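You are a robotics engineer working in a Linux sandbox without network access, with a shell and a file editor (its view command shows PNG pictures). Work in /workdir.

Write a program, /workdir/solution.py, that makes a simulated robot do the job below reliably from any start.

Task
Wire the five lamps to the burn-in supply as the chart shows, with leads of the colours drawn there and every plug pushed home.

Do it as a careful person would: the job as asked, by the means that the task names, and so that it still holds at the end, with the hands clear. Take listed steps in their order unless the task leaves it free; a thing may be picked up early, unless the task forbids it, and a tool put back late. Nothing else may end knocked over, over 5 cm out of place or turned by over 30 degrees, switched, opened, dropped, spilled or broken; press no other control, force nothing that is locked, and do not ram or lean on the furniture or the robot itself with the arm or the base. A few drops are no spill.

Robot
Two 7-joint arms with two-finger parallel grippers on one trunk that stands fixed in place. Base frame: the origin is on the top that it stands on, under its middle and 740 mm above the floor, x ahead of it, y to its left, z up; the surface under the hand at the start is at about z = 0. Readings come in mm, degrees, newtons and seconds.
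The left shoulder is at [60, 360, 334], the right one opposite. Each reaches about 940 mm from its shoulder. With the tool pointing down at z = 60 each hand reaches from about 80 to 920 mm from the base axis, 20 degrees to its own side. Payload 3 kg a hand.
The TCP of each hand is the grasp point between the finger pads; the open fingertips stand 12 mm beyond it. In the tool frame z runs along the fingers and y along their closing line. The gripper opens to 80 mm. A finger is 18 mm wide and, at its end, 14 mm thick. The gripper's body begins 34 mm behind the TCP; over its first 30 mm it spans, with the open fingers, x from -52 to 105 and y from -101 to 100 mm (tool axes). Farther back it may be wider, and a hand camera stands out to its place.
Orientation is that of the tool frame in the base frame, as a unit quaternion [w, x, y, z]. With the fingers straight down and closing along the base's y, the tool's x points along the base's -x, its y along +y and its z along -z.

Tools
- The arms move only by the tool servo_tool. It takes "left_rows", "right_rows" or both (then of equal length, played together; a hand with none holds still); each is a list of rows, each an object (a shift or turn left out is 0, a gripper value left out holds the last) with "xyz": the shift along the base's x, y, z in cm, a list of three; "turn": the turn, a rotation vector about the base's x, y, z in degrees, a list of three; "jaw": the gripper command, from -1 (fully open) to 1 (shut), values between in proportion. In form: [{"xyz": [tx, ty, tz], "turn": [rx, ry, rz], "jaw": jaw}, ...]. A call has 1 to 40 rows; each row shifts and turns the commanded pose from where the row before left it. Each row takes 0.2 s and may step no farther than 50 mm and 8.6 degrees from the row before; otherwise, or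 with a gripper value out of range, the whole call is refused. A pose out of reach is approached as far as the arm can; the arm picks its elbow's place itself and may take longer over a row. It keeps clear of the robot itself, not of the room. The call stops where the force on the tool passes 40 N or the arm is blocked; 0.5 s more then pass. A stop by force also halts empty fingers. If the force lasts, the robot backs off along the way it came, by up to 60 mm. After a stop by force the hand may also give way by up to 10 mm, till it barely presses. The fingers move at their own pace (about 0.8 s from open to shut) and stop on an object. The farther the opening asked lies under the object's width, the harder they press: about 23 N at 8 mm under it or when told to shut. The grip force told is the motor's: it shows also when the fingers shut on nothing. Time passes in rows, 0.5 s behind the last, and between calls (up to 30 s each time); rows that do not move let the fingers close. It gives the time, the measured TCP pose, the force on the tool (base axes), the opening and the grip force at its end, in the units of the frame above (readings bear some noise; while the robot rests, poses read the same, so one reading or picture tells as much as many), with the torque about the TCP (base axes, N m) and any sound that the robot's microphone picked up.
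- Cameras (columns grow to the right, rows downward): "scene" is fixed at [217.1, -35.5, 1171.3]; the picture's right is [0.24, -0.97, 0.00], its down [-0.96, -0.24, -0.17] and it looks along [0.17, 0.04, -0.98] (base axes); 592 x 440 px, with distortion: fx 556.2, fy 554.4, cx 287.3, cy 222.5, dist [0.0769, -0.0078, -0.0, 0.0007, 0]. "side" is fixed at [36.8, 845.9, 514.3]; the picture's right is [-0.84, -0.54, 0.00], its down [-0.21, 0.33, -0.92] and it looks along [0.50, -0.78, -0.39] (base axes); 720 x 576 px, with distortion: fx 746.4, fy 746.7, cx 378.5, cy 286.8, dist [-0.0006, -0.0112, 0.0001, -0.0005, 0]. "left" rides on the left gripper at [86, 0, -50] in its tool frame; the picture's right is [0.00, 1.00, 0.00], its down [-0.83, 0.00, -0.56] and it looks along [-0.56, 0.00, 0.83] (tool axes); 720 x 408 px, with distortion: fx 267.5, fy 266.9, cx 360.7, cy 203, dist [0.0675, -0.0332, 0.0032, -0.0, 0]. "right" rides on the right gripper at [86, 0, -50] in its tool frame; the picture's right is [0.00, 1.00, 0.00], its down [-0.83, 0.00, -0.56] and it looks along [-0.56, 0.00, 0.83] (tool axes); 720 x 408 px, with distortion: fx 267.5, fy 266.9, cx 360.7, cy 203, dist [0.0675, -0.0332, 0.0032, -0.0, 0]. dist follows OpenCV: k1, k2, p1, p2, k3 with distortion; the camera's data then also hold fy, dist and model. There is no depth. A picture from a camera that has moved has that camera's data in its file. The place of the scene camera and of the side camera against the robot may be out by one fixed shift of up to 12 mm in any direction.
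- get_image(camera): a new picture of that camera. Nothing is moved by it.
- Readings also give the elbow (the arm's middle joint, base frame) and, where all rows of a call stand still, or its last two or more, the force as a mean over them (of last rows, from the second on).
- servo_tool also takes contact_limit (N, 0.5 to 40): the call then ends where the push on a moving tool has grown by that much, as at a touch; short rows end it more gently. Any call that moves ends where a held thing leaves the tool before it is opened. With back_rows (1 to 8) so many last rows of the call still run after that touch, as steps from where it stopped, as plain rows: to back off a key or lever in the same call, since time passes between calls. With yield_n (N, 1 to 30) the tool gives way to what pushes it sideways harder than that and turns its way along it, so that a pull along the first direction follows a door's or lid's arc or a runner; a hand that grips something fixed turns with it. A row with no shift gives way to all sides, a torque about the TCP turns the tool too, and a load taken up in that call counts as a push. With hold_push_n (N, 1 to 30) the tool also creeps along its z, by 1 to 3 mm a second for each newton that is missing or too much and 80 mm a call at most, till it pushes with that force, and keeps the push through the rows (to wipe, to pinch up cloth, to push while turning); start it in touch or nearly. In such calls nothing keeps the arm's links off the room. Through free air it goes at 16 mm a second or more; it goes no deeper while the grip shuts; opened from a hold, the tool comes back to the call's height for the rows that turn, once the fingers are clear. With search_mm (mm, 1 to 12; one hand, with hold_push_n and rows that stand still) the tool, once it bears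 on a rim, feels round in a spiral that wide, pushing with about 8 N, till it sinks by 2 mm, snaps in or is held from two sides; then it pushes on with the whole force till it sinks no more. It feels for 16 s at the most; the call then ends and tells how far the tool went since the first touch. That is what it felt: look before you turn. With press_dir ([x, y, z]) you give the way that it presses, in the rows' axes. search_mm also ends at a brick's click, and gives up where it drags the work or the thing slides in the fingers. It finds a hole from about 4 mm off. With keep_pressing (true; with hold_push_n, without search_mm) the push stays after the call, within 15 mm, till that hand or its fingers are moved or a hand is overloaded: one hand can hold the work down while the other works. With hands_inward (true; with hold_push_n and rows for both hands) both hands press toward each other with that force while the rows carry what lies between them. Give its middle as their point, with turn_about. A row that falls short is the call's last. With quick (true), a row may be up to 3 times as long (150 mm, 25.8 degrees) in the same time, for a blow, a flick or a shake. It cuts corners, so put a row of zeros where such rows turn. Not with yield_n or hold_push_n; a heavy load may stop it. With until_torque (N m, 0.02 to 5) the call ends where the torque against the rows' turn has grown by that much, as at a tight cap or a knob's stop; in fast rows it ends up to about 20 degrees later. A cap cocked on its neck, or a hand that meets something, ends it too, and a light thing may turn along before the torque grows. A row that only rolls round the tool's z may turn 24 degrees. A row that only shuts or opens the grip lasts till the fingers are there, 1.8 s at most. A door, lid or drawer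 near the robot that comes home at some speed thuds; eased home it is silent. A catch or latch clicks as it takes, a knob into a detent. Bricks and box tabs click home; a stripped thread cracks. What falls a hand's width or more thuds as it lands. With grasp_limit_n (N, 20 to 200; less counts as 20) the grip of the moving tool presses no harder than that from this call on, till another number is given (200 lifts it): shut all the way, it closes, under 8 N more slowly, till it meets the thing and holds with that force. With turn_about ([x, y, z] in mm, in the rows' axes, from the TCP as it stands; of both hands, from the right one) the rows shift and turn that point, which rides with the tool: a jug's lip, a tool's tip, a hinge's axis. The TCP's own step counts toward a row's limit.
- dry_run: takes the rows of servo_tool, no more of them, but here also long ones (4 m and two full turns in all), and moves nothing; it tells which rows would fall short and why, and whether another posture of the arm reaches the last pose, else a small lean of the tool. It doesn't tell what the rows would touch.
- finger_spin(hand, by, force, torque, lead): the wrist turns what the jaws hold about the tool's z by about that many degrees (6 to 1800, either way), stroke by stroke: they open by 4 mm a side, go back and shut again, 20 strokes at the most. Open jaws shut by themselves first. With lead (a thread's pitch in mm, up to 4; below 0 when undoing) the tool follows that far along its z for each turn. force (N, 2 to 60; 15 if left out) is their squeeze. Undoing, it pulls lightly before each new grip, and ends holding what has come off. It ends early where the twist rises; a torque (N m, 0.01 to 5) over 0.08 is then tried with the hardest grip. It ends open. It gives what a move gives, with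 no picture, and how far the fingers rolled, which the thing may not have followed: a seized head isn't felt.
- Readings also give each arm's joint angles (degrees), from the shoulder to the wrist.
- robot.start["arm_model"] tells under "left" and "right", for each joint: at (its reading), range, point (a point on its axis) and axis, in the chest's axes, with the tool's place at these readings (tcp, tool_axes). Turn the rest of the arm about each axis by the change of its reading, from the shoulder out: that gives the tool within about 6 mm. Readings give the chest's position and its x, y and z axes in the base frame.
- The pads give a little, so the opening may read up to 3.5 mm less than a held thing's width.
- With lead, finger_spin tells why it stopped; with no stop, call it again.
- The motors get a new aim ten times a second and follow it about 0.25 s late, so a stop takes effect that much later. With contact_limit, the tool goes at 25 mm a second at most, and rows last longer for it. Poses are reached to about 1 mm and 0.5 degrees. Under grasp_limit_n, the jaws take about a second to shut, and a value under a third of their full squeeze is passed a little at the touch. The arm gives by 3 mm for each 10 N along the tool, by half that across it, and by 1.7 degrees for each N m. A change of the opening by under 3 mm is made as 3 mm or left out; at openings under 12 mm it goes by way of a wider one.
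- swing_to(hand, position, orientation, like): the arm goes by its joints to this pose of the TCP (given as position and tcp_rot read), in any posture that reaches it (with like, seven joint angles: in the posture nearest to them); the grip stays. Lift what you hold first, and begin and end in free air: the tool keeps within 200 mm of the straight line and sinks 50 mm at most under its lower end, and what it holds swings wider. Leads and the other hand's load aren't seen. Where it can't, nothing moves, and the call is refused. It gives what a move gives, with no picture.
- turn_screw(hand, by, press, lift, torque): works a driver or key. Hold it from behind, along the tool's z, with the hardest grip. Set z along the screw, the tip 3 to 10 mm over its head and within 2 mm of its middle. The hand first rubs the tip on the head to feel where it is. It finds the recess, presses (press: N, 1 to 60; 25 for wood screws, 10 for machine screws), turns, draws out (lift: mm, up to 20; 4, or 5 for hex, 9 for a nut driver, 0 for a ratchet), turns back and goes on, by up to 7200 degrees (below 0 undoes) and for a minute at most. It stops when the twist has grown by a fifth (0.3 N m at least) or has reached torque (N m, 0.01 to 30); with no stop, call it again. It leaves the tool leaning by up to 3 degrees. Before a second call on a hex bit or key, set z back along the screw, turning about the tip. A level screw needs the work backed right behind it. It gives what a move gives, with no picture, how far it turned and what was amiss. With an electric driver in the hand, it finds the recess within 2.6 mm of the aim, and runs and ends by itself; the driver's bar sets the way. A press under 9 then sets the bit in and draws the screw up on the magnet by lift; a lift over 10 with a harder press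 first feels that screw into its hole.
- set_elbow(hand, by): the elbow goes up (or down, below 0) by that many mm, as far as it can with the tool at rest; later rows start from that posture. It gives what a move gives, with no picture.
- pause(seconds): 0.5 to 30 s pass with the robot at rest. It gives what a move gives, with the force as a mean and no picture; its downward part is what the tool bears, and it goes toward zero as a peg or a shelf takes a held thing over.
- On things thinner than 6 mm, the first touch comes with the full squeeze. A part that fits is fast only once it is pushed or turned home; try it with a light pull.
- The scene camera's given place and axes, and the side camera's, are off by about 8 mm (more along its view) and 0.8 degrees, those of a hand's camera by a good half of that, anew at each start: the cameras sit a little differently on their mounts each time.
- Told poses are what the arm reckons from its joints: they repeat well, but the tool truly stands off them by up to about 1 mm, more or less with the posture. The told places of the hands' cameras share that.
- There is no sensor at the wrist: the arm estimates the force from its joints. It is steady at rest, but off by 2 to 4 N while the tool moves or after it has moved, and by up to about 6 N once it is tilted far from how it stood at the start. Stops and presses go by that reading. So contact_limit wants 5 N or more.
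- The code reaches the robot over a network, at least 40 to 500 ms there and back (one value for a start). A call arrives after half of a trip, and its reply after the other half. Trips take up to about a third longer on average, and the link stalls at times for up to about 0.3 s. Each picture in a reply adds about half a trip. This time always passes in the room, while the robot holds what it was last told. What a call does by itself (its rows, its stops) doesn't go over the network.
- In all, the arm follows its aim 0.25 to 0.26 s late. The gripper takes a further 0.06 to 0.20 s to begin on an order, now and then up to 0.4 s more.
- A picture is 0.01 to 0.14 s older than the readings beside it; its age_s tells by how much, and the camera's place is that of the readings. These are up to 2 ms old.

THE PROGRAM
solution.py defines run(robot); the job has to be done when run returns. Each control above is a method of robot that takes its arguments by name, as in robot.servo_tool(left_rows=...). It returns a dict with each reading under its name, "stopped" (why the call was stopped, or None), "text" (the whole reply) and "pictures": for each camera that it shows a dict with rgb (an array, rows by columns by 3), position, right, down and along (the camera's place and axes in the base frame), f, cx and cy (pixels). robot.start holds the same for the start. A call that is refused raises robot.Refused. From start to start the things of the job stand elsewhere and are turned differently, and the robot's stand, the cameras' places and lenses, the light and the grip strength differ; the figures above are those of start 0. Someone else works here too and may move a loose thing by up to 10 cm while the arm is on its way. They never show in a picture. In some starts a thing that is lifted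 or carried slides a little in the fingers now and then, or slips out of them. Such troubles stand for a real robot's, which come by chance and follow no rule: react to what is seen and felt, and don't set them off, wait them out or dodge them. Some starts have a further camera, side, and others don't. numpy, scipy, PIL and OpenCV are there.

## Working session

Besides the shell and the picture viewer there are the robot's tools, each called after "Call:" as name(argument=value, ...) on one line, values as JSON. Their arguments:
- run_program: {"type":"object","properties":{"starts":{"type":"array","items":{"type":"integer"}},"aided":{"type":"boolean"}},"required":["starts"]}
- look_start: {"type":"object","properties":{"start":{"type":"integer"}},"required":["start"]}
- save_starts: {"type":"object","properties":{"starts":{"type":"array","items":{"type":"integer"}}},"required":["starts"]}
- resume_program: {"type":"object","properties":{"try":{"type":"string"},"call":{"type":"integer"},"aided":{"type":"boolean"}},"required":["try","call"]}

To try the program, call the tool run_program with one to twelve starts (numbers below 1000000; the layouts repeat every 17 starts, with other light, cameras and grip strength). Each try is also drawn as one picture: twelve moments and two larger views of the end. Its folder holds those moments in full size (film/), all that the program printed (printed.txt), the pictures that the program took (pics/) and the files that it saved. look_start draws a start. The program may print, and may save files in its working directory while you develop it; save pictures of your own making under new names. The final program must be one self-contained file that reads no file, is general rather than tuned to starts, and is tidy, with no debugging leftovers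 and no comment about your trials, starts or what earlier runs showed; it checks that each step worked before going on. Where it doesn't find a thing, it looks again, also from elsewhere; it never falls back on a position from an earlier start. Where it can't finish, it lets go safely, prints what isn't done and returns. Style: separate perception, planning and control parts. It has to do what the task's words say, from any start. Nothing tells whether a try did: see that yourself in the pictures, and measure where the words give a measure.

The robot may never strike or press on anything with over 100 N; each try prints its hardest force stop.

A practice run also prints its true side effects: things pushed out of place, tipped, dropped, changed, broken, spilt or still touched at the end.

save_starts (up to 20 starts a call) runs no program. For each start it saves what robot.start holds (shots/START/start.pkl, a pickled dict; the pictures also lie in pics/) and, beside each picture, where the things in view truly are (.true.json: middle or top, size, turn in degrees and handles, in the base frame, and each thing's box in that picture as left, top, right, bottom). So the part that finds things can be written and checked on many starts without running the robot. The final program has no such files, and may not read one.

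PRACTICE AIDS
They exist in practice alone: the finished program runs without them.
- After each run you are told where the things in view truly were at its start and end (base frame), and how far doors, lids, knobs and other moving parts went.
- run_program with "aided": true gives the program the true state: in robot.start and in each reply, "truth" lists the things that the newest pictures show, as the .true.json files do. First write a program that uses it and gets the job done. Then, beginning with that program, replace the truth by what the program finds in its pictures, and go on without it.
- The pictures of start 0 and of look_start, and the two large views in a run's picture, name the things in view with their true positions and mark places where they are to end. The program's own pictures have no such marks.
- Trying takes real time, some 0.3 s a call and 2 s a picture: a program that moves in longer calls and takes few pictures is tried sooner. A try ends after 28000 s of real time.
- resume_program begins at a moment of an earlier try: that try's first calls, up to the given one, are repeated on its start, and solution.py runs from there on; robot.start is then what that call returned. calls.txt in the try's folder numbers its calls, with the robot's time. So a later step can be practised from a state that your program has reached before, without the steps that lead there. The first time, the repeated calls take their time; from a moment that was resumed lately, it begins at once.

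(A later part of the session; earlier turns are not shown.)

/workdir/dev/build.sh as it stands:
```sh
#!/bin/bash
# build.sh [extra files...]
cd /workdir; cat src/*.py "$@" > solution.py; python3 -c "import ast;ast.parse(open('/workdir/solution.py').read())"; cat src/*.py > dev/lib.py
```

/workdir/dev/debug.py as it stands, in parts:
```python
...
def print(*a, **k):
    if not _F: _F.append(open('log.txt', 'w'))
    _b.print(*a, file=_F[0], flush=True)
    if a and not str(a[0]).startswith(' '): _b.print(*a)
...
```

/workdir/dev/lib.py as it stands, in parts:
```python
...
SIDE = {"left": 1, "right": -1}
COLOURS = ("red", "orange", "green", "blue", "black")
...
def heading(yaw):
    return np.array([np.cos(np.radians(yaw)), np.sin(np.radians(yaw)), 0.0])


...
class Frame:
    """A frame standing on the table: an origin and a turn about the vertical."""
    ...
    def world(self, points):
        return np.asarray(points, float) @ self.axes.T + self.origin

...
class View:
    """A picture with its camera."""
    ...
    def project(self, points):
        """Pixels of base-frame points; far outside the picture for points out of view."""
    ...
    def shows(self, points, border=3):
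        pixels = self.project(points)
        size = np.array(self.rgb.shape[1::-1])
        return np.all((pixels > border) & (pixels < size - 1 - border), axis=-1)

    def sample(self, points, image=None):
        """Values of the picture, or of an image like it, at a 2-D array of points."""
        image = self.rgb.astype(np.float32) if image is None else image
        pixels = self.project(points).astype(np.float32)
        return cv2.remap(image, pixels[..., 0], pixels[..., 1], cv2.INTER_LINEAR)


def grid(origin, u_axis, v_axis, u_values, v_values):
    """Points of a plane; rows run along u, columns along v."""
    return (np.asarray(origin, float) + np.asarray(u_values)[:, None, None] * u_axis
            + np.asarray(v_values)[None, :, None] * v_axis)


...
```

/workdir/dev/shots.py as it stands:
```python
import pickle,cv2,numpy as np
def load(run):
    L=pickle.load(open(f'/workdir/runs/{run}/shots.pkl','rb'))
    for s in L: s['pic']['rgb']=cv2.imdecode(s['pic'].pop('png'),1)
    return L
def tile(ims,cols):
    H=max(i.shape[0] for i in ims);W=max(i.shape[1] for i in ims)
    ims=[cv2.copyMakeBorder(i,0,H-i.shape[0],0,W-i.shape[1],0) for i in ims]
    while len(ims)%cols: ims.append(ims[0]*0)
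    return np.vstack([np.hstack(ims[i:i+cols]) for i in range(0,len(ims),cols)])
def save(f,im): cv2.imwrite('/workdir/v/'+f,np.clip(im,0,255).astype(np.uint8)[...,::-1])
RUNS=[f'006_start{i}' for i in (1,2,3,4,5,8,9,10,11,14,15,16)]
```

View /workdir/v/a.png

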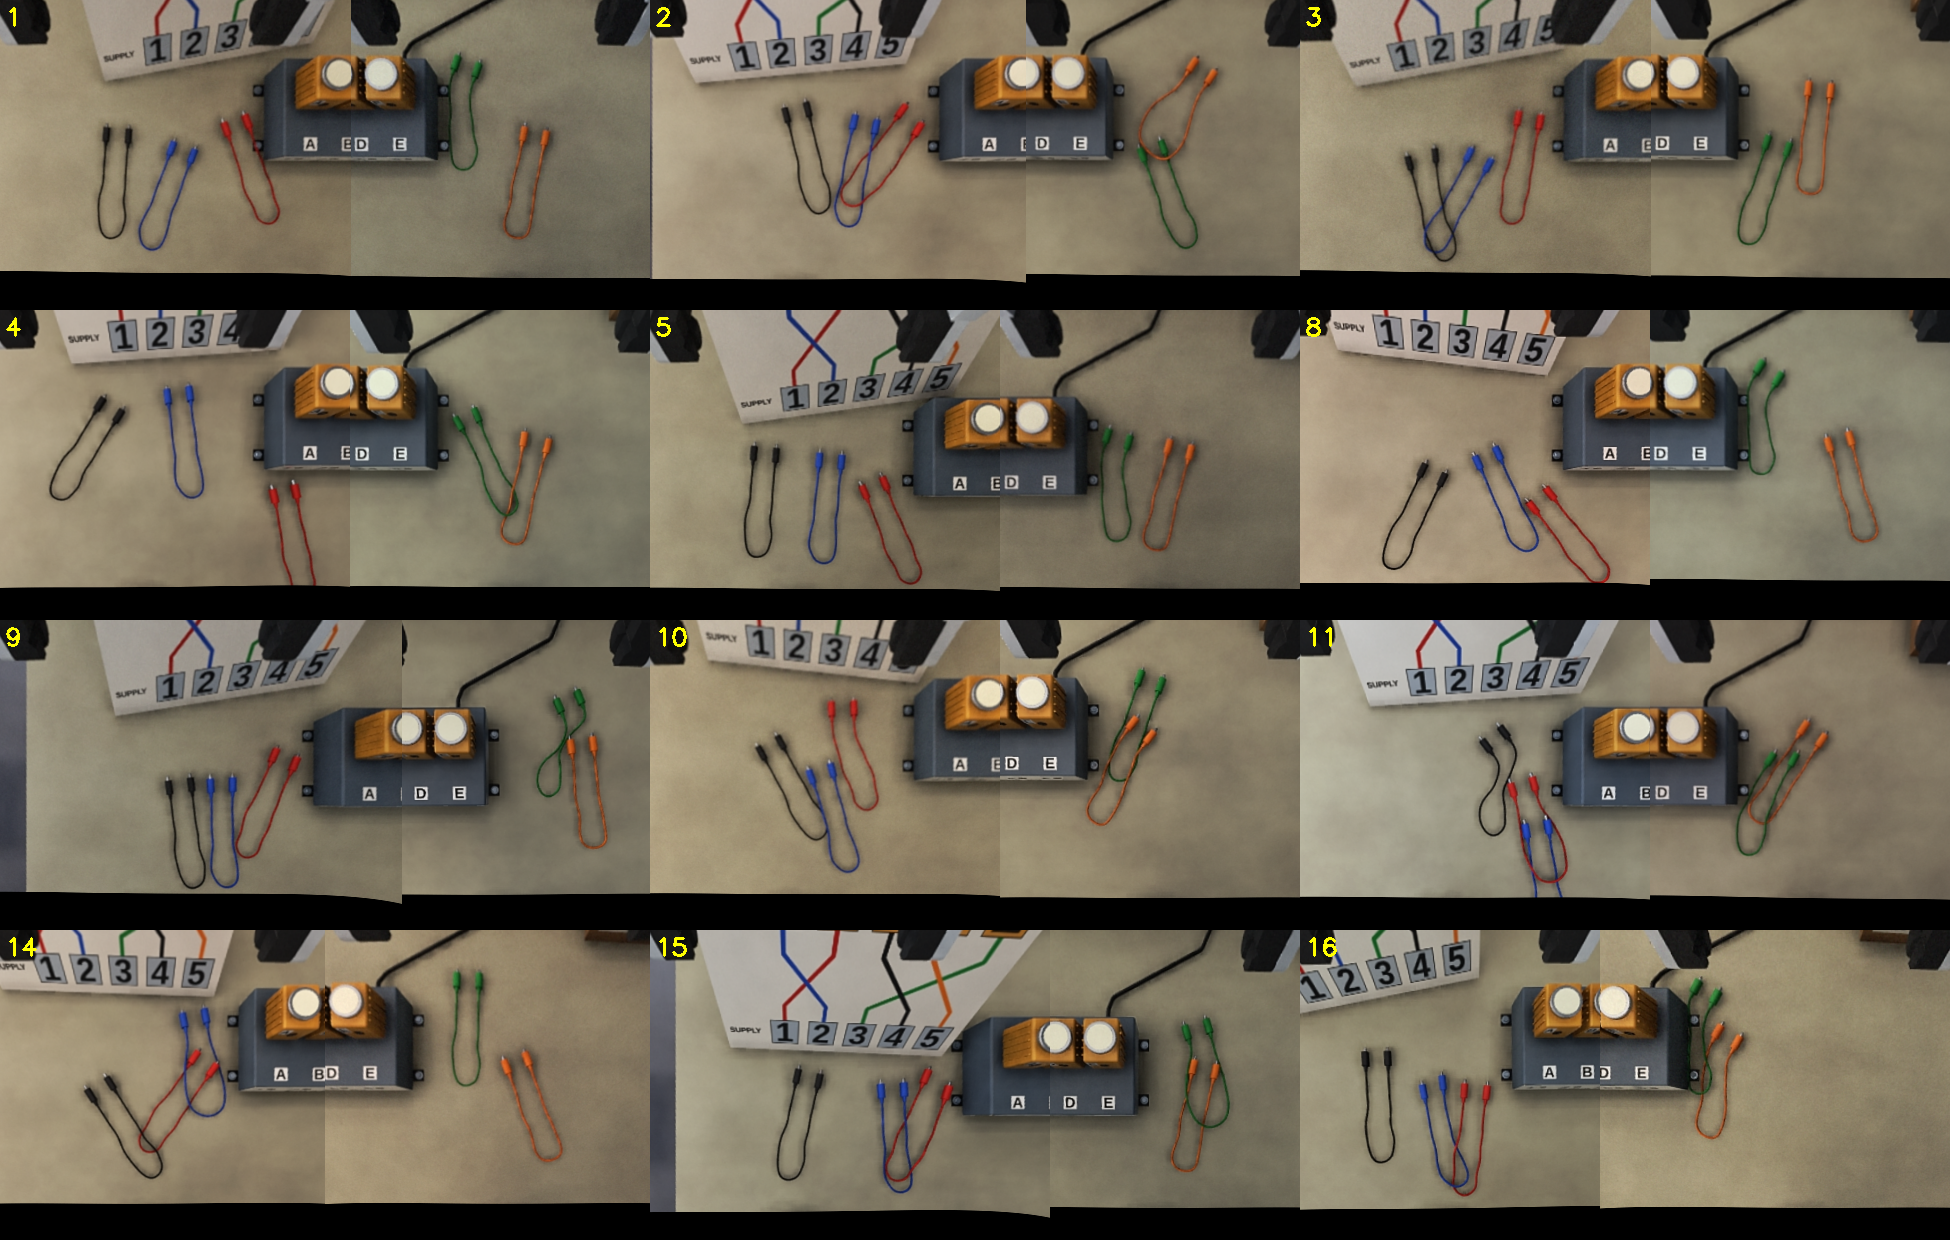

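```bash
cd /workdir
cd dev; cat > t5.py <<'EOF'
from lib import *; from shots import *
cal=pickle.load(open('cal.pkl','rb'))
D={c:[] for c in COLOURS}; ims=[]
for r in RUNS:
    L=load(r); m=cal[r][0]
    for s in L:
        if s['tag'] not in('over','hover'): continue
        v=View(s['pic'],m[s['cam']]); rgb=v.rgb.astype(float)
        tab=np.median(rgb[:250].reshape(-1,3),0) if s['tag']=='over' and s['n']<12 else None
        if s['tag']=='over' and s is not L[3]: cal[r][0][s['cam']+'t']=tab
        tab=cal[r][0][s['cam']+'t']
        for t in s['truth']:
            if 'plug' in t['name'] and v.shows(t['centre'],10) and t['centre'][1]*SIDE[s['cam']]>0 and s is not L[3]:
                u=v.project(t['centre']).round().astype(int)
                if u[1]<260: D[t['name'].split()[0]].append(rgb[u[1]-1:u[1]+2,u[0]-1:u[0]+2].mean((0,1))/tab)
    print(r,m['leftt'],m['rightt'])
    ims.append(L[0]['pic']['rgb'][::-1,::-1][:,60:660])
for c,d in D.items():
    d=np.array(d); ang=np.degrees(np.arctan2(d[:,2]-d[:,1],d[:,0]-d[:,1]))
    print(c,len(d),np.round(np.percentile(d,[5,50,95],axis=0),2).tolist(),np.round(np.percentile(ang,[1,5,50,95,99])))
save('a.png',cv2.resize(tile([ims[i] for i in (0,4,6,9,10,11)],3),None,fx=1,fy=1))
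EOF
python3 t5.py
```

```text
006_start1 [128. 114.  92.] [112. 105.  89.]
006_start2 [139. 124. 101.] [124. 114.  94.]
006_start3 [132. 119.  96.] [124. 115.  94.]
006_start4 [130. 116.  96.] [120. 116.  98.]
006_start5 [112. 102.  86.] [105.  97.  81.]
006_start8 [151. 132. 109.] [129. 125. 108.]
006_start9 [117. 107.  92.] [118. 111.  94.]
006_start10 [140. 125.  99.] [127. 117.  96.]
006_start11 [138. 131. 115.] [123. 111.  94.]
006_start14 [139. 124. 100.] [130. 116.  94.]
006_start15 [115. 107.  95.] [113. 107.  89.]
006_start16 [130. 121.  98.] [136. 124. 100.]
red 67 [[1.06, 0.21, 0.22], [1.29, 0.29, 0.3], [1.47, 0.34, 0.36]] [-0. -0.  1.  2.  2.]
orange 55 [[1.33, 0.6, 0.22], [1.56, 0.74, 0.31], [1.7, 0.83, 0.38]] [-31. -30. -28. -26. -26.]
green 51 [[0.16, 0.65, 0.3], [0.23, 0.81, 0.4], [0.31, 0.96, 0.53]] [-146. -146. -145. -144. -143.]
blue 77 [[0.19, 0.37, 1.13], [0.27, 0.52, 1.51], [0.33, 0.61, 1.73]] [102. 103. 103. 105. 105.]
black 71 [[0.11, 0.12, 0.14], [0.21, 0.22, 0.26], [0.27, 0.27, 0.32]] [ 85.  90. 101. 119. 122.]
```

View /workdir/v/a.png

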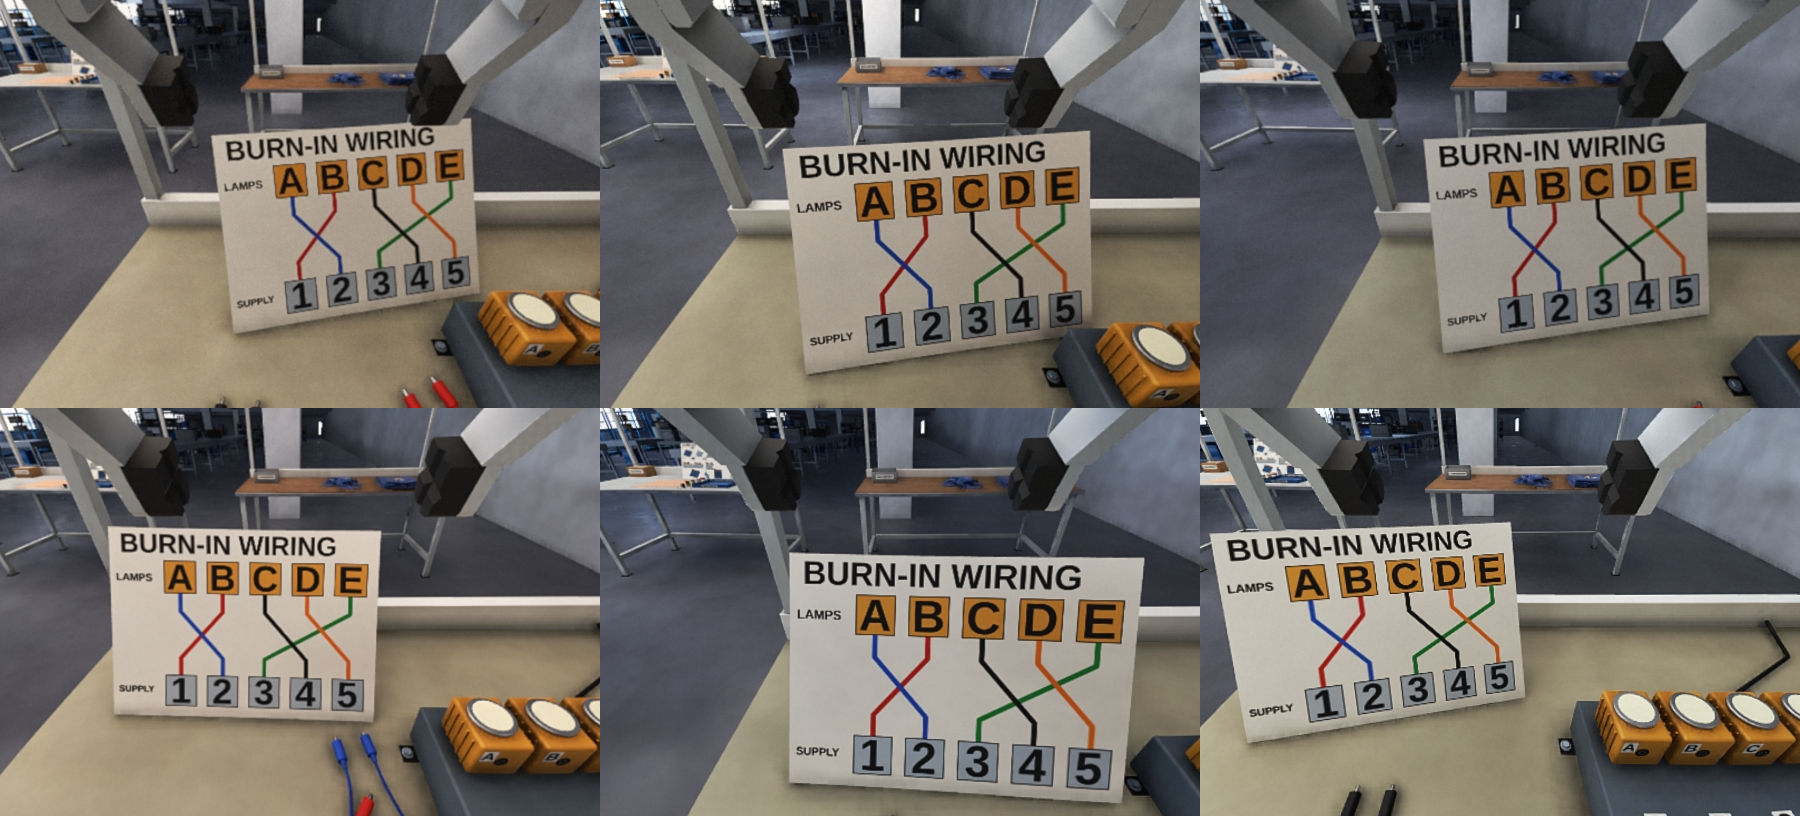

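```bash
cd /workdir/dev; cat > t6.py <<'EOF'
from lib import *; from shots import *
cal=pickle.load(open('cal.pkl','rb'))
ims=[]
for r,k in (('006_start15',0),('006_start15',1),('006_start5',0)):
    L=load(r); m=cal[r][0]; t=[t for t in L[0]['truth'] if 'chart' in t['name']][0]
    F=Frame(*t['centre'][:2],t['yaw']+90); v=View(L[k]['pic'],m['left']); a=np.radians(28)
    im=v.sample(F.world(grid([-96.5,0,0],np.array([np.sin(a),0,np.cos(a)]),heading(90),np.arange(320,-20,-.75),np.arange(225,-225,-.75)))).astype(np.uint8).copy()
    for y in range(-200,201,50): cv2.line(im,(int((225-y)/.75),0),(int((225-y)/.75),999),(0,255,255),1)
    for s in range(0,301,50): cv2.line(im,(0,int((320-s)/.75)),(999,int((320-s)/.75)),(0,255,255),1)
    ims.append(im)
def box(lo,hi): return np.array([[x,y,z] for x in(lo[0],hi[0]) for y in (lo[1],hi[1]) for z in (lo[2],hi[2])],float)
for r,k in (('006_start8',1),('006_start8',2),('006_start8',3)):
    L=load(r); m=cal[r][0]; S=Frame(*cal[r][1][:2],cal[r][2]); v=View(L[k]['pic'],m[L[k]['cam']])
    im=cv2.resize(v.rgb,None,fx=3,fy=3,interpolation=cv2.INTER_CUBIC)
    for lo,hi in [((0,-172,0),(170,172,68)),((80,-160,68),(138,160,128)),((18,-198,0),(44,198,2)),((126,-198,0),(152,198,2))]:
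        B=S.world(box(lo,hi))
        for i in range(8):
            for j in (1,2,4):
                if i&j==0: cv2.polylines(im,[(v.project(np.linspace(B[i],B[i|j],20))*3+1).round().astype(np.int32)],False,(0,255,255),1)
    c=(v.project(S.world([80,0,60]))*3).astype(int); x0=np.clip(c[0]-300,0,2160-600) if k<3 else c[0]-100;y0=np.clip(c[1]-230,0,1224-454)
    ims.append(im[y0:y0+454,x0:x0+600][::-1,::-1])
save('a.png',tile(ims,3))
EOF
python3 t6.py
```

```text
(no output)
```

View /workdir/v/a.png

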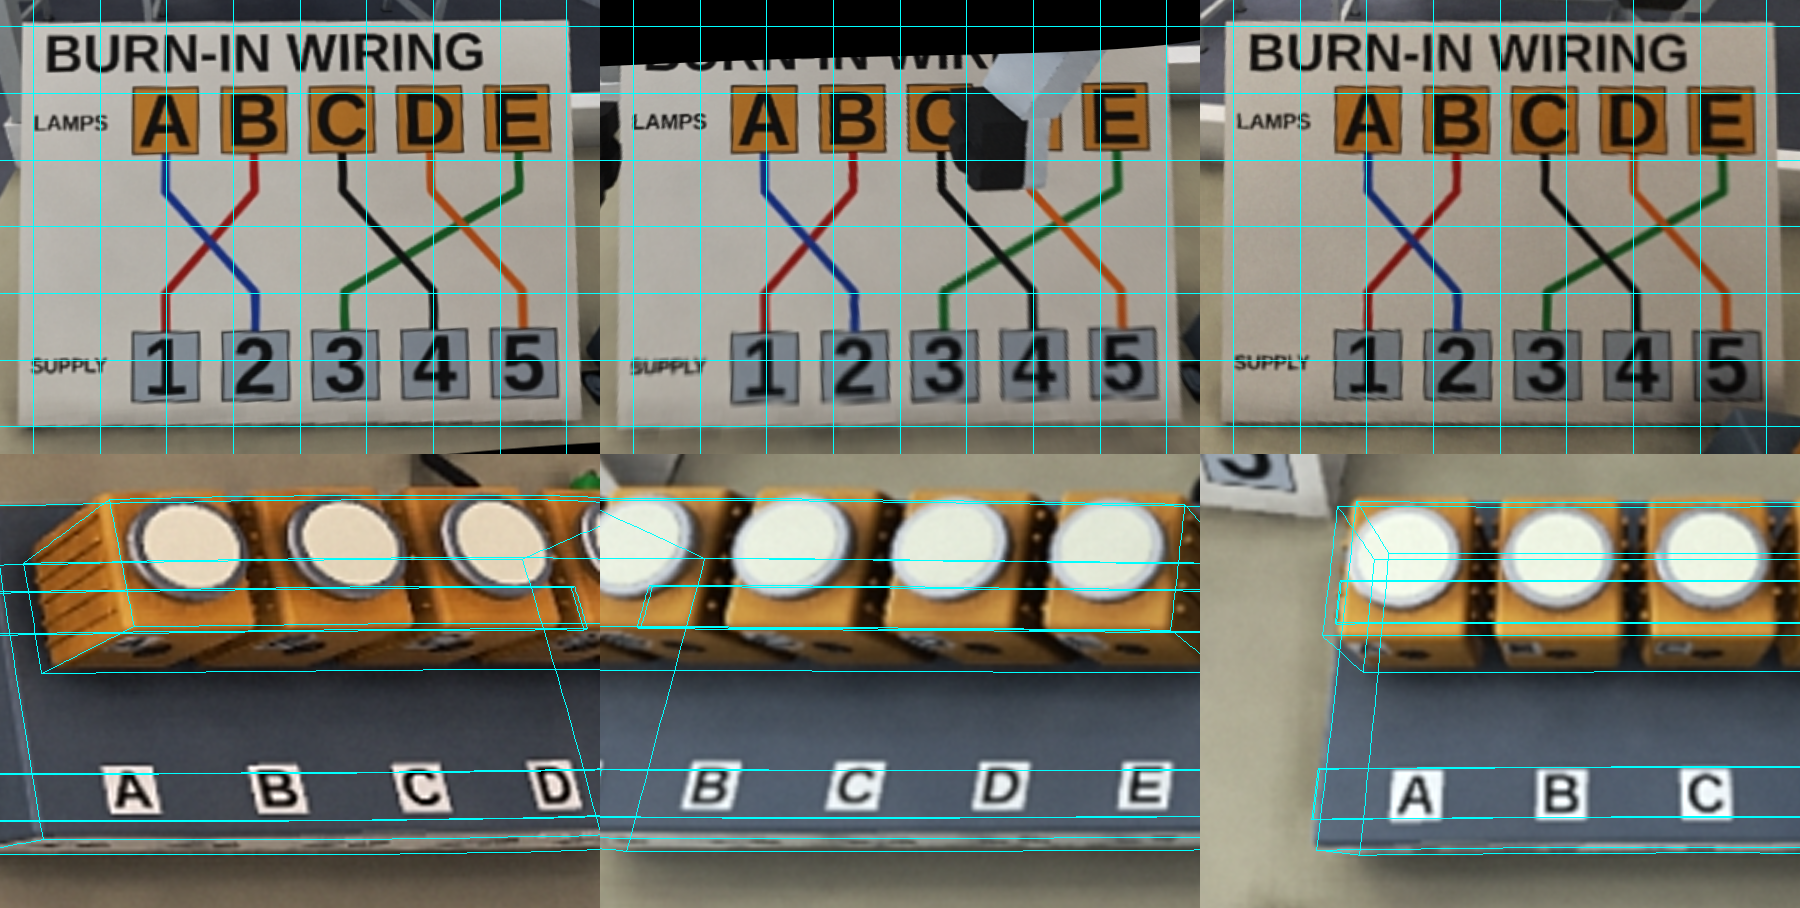

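```bash
cd /workdir; ls; ls src dev runs; wc -l src/*.py dev/*.py
```

```text
dev
pics
runs
shots
solution.py
src
start0
v
dev:
base.py
build.sh
cal.pkl
cam.py
debug.py
lib.py
mont.py
shots.py
t1.py
t2.py
t3.py
t4.py
t5.py
t6.py
x_collect.py

runs:
002_start0
003_start0
004_start0
005_start0
006_start1
006_start10
006_start11
006_start14
006_start15
006_start16
006_start2
006_start3
006_start4
006_start5
006_start8
006_start9

src:
00_head.py
10_view.py
11_supply.py
30_arms.py
   66 src/00_head.py
   65 src/10_view.py
   66 src/11_supply.py
   72 src/30_arms.py
   41 dev/base.py
   26 dev/cam.py
   44 dev/debug.py
  269 dev/lib.py
   14 dev/mont.py
   12 dev/shots.py
   32 dev/t1.py
   12 dev/t2.py
   46 dev/t3.py
   14 dev/t4.py
   21 dev/t5.py
   22 dev/t6.py
   28 dev/x_collect.py
  850 total
```

```bash
cd /workdir; cat src/00_head.py src/10_view.py src/11_supply.py src/30_arms.py
```

```text
"""Wire the five lamps to the burn-in supply as the chart shows."""
from collections import namedtuple

import cv2
import numpy as np
from scipy.optimize import least_squares, minimize
from scipy.spatial.transform import Rotation

HANDS = ("left", "right")
SIDE = {"left": 1, "right": -1}
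COLOURS = ("red", "orange", "green", "blue", "black")
UP = np.array([0.0, 0.0, 1.0])
FINGERS_DOWN = np.diag([-1.0, 1.0, -1.0])

SOCKETS = {
    "supply": np.array([[0.0, 65.0 * (2 - i), 40.0] for i in range(5)]),
    "lamp": np.array([[80.0, 65.0 * (2 - i), 98.0] for i in range(5)]),
}
SOCKET_RADIUS = 7.0
LENS_X, LENS_Z, LENS_RADIUS = 109.0, 132.0, 19.0


def turn(axis, degrees):
    return Rotation.from_euler(axis, degrees, degrees=True).as_matrix()


def heading(yaw):
    return np.array([np.cos(np.radians(yaw)), np.sin(np.radians(yaw)), 0.0])


def bearing(vector):
    return float(np.degrees(np.arctan2(vector[1], vector[0])))


def wrap(degrees):
    return (degrees + 180.0) % 360.0 - 180.0


class Frame:
    """A frame standing on the table: an origin and a turn about the vertical."""

    def __init__(self, x, y, yaw):
        self.origin, self.yaw = np.array([x, y, 0.0]), yaw
        self.axes = turn("z", yaw)

    def world(self, points):
        return np.asarray(points, float) @ self.axes.T + self.origin

    def local(self, points):
        return (np.asarray(points, float) - self.origin) @ self.axes


class Pose(namedtuple("Pose", "xyz yaw pitch", defaults=(0.0, 0.0))):
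    """A hand's pose."""

    @property
    def axes(self):
        return turn("z", self.yaw) @ turn("y", self.pitch) @ FINGERS_DOWN

    def shifted(self, shift):
        return self._replace(xyz=np.asarray(self.xyz, float) + shift)

    def at_height(self, z):
        return self._replace(xyz=np.array([self.xyz[0], self.xyz[1], z]))


class View:
    """A picture with its camera."""

    def __init__(self, picture, mount=np.zeros(6)):
        self.picture = picture
        self.rgb = picture["rgb"]
        told = np.array([picture["right"], picture["down"], picture["along"]], float).T
        self.position = np.asarray(picture["position"], float) + told @ mount[:3]
        self.axes = told @ Rotation.from_rotvec(mount[3:], degrees=True).as_matrix()
        self.focal = np.array([picture["f"], picture.get("fy", picture["f"])], float)
        self.centre = np.array([picture["cx"], picture["cy"]], float)
        self.dist = np.asarray(picture.get("dist", np.zeros(5)), float)

    def project(self, points):
        """Pixels of base-frame points; far outside the picture for points out of view."""
        seen = (np.asarray(points, float) - self.position) @ self.axes
        depth = np.maximum(seen[..., 2], 1e-3)
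        x, y = seen[..., 0] / depth, seen[..., 1] / depth
        k1, k2, p1, p2, k3 = self.dist
        r2 = np.minimum(x * x + y * y, 3.0)
        gain = 1 + r2 * (k1 + r2 * (k2 + r2 * k3))
        bent = np.stack([x * gain + 2 * p1 * x * y + p2 * (r2 + 2 * x * x),
                         y * gain + p1 * (r2 + 2 * y * y) + 2 * p2 * x * y], -1)
        bent = np.where((r2 < 3.0)[..., None], bent, 10.0)
        return bent * self.focal + self.centre

    def rays(self, pixels):
        matrix = np.array([[self.focal[0], 0, self.centre[0]], [0, self.focal[1], self.centre[1]], [0, 0, 1]])
        flat = cv2.undistortPointsIter(np.asarray(pixels, float).reshape(-1, 1, 2), matrix, self.dist,
                                       None, None, (3, 40, 1e-8)).reshape(-1, 2)
        rays = np.c_[flat, np.ones(len(flat))] @ self.axes.T
        return rays / np.linalg.norm(rays, axis=1, keepdims=True)

    def shows(self, points, border=3):
        pixels = self.project(points)
        size = np.array(self.rgb.shape[1::-1])
        return np.all((pixels > border) & (pixels < size - 1 - border), axis=-1)

    def sample(self, points, image=None):
        """Values of the picture, or of an image like it, at a 2-D array of points."""
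        image = self.rgb.astype(np.float32) if image is None else image
        pixels = self.project(points).astype(np.float32)
        return cv2.remap(image, pixels[..., 0], pixels[..., 1], cv2.INTER_LINEAR)


def grid(origin, u_axis, v_axis, u_values, v_values):
    """Points of a plane; rows run along u, columns along v."""
    return (np.asarray(origin, float) + np.asarray(u_values)[:, None, None] * u_axis
            + np.asarray(v_values)[None, :, None] * v_axis)


def ring_match(image, step, radius, band):
    """Correlation at each pixel with a disc's rim, bright inside."""
    half = int(np.ceil((radius + band) / step))
    r = np.hypot(*np.mgrid[-half:half + 1, -half:half + 1]) * step
    ring = (np.abs(r - radius) <= band).astype(np.float32)
    ring /= ring.sum()
    shape = np.clip((radius - r) / (0.5 * band) + 0.5, 0, 1)
    shape = (shape - (shape * ring).sum())
    kernel = (shape * ring / np.sqrt((shape ** 2 * ring).sum())).astype(np.float32)
    mean = cv2.filter2D(image, -1, ring)
    spread = np.sqrt(np.maximum(cv2.filter2D(image * image, -1, ring) - mean * mean, 0) + 9.0)
    return cv2.filter2D(image, -1, kernel) / spread


def find_supply(view):
    """The supply's rough frame from its row of five lenses, or None."""
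    step = 2.0
    xs, ys = np.arange(250.0, 800.0, step), np.arange(-450.0, 450.0, step)
    blue = view.sample(grid([0, 0, LENS_Z], heading(0), heading(90), xs, ys))[..., 2]
    match = ring_match(np.ascontiguousarray(blue), step, LENS_RADIUS + 2, 9.0)
    best = (0.0, None)
    for yaw in np.arange(-45.0, 45.1, 1.0):
        moved = [cv2.warpAffine(match, np.array([[1, 0, -d[1]], [0, 1, -d[0]]]), match.shape[::-1])
                 for d in SOCKETS["lamp"][:, 1, None] * heading(yaw + 90) / step]
        score = 0.7 * np.mean(moved, axis=0) + 0.3 * np.min(moved, axis=0)
        i, j = np.unravel_index(score.argmax(), score.shape)
        if score[i, j] > best[0]:
            x, y, _ = np.array([xs[i], ys[j], 0]) - LENS_X * heading(yaw)
            best = (score[i, j], Frame(x, y, yaw))
    return best[1] if best[0] > 0.5 else None


def find_socket(view, supply, socket, reach):
    """Where on its face a socket shows, within reach of where it is expected; or None."""
    place = supply.world(socket)
    sight = place - view.position
    if not view.shows(place, 12) or sight @ supply.axes[:, 0] < 0.45 * np.linalg.norm(sight):
        return None
    step, rim = 0.33, 30
    span = np.arange(-int(reach / step) - rim, int(reach / step) + rim + 1) * step
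    points = grid(place, supply.axes[:, 1], UP, span, span)
    red = np.ascontiguousarray(view.sample(points)[..., 0])
    match = -ring_match(red, step, SOCKET_RADIUS, 2.4)[rim:-rim, rim:-rim]
    i, j = np.unravel_index(match.argmax(), match.shape)
    if match[i, j] < 0.85 or min(i, j) == 0 or max(i, j) == len(match) - 1:
        return None
    di, dj = ((a - c) / (2 * (a - 2 * b + c)) for a, b, c in (match[i - 1:i + 2, j], match[i, j - 1:j + 2]))
    return points[i + rim, j + rim] + step * (di * supply.axes[:, 1] + dj * UP)


def calibrate(pictures, supply):
    """Fit one hand camera's mount and the supply's frame to the sockets in its pictures."""
    sockets = np.vstack(list(SOCKETS.values()))
    guess = np.r_[np.zeros(6), supply.origin[:2], supply.yaw]
    for reach in (20.0, 6.0, 3.0):
        mount, supply = guess[:6], Frame(*guess[6:])
        sightings = []
        for picture in pictures:
            view = View(picture, mount)
            found = [(socket, find_socket(view, supply, socket, reach)) for socket in sockets]
            found = [(socket, view.project(place)) for socket, place in found if place is not None]
            if len(found) >= 2:
                sightings.append((picture, *map(np.array, zip(*found))))
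        if len(sightings) < 3:
            return None

        def misses(values):
            frame = Frame(*values[6:])
            errors = [(View(picture, values[:6]).project(frame.world(points)) - pixels).ravel()
                      for picture, points, pixels in sightings]
            return np.concatenate(errors + [values[:3] / 20, values[3:6] / 2])

        fit = least_squares(misses, guess, loss="soft_l1", f_scale=0.5)
        guess = fit.x
    errors = np.abs(fit.fun[:-6])
    if len(errors) < 30 or np.median(errors) > 0.8:
        return None
    return guess[:6], Frame(*guess[6:])


class Arms:
    """Moves the hands, keeps their commanded poses and takes their pictures."""

    def __init__(self, robot):
        self.robot = robot
        self.state = robot.start
        self.mounts = {hand: np.zeros(6) for hand in HANDS}
        self.aim, self.aim_axes = {}, {}
        self.sounds = []
        for hand in HANDS:
            self.adopt(hand, 0.0)

    def position(self, hand):
        return np.array(self.state[hand + "_position"], float)

    def axes(self, hand):
        w, x, y, z = self.state[hand + "_tcp_rot"]
        return Rotation.from_quat([x, y, z, w]).as_matrix()

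    def force(self, hand):
        return np.array(self.state[hand + "_contact_force"], float)

    def opening(self, hand):
        return self.state[hand + "_gripper_width"]

    def adopt(self, hand, near_yaw):
        """Take the measured pose as the commanded one."""
        axes = self.axes(hand)
        yaw, pitch, _ = Rotation.from_matrix(axes @ FINGERS_DOWN).as_euler("ZYX", degrees=True)
        self.aim[hand] = Pose(self.position(hand), near_yaw + wrap(yaw - near_yaw), pitch)
        self.aim_axes[hand] = axes

    def note(self, reply):
        self.state = reply
        self.sounds += [line for line in reply["text"].splitlines() if line.startswith("heard")]

    def steps(self, hand, poses, stride, spin=8.0):
        """Rows through the poses, each with the pose at which it ends."""
        start, axes, steps = self.aim[hand], self.aim_axes[hand], []
        for goal in poses:
            shift = np.asarray(goal.xyz, float) - start.xyz
            yaw, pitch = goal.yaw - start.yaw, goal.pitch - start.pitch
            count = int(np.ceil(max(np.linalg.norm(shift) / stride, np.hypot(yaw, pitch) / spin, 1e-6)))
            for part in np.arange(1, count + 1) / count:
                pose = Pose(start.xyz + part * shift, start.yaw + part * yaw, start.pitch + part * pitch)
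                rotation = Rotation.from_matrix(pose.axes @ axes.T).as_rotvec(degrees=True)
                steps.append(({"xyz": (shift / count / 10).tolist(), "turn": rotation.tolist()}, pose))
                axes = pose.axes
            start = goal
        return steps

    def move(self, hand, *poses, opening=None, stride=40.0, rest=1, **options):
        """Go through the poses. Tells whether the hand got there without being stopped."""
        steps = self.steps(hand, poses, stride)
        steps += [({"xyz": [0, 0, 0]}, poses[-1] if poses else self.aim[hand])] * rest
        jaw = {} if opening is None else {"jaw": 1 - opening / 40.0}
        for first in range(0, len(steps), 40):
            batch = steps[first:first + 40]
            rows = [{**row, **jaw} for row, _ in batch]
            self.note(self.robot.servo_tool(**{hand + "_rows": rows}, **options))
            goal = batch[-1][1]
            if self.state["stopped"] or "commanded pose is now the measured" in self.state["text"]:
                self.adopt(hand, goal.yaw)
                return False
            self.aim[hand], self.aim_axes[hand] = goal, goal.axes
        return True

    def look(self, hand):
        picture = self.robot.get_image(camera=hand)["pictures"][hand]
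        return View(picture, self.mounts[hand])
```

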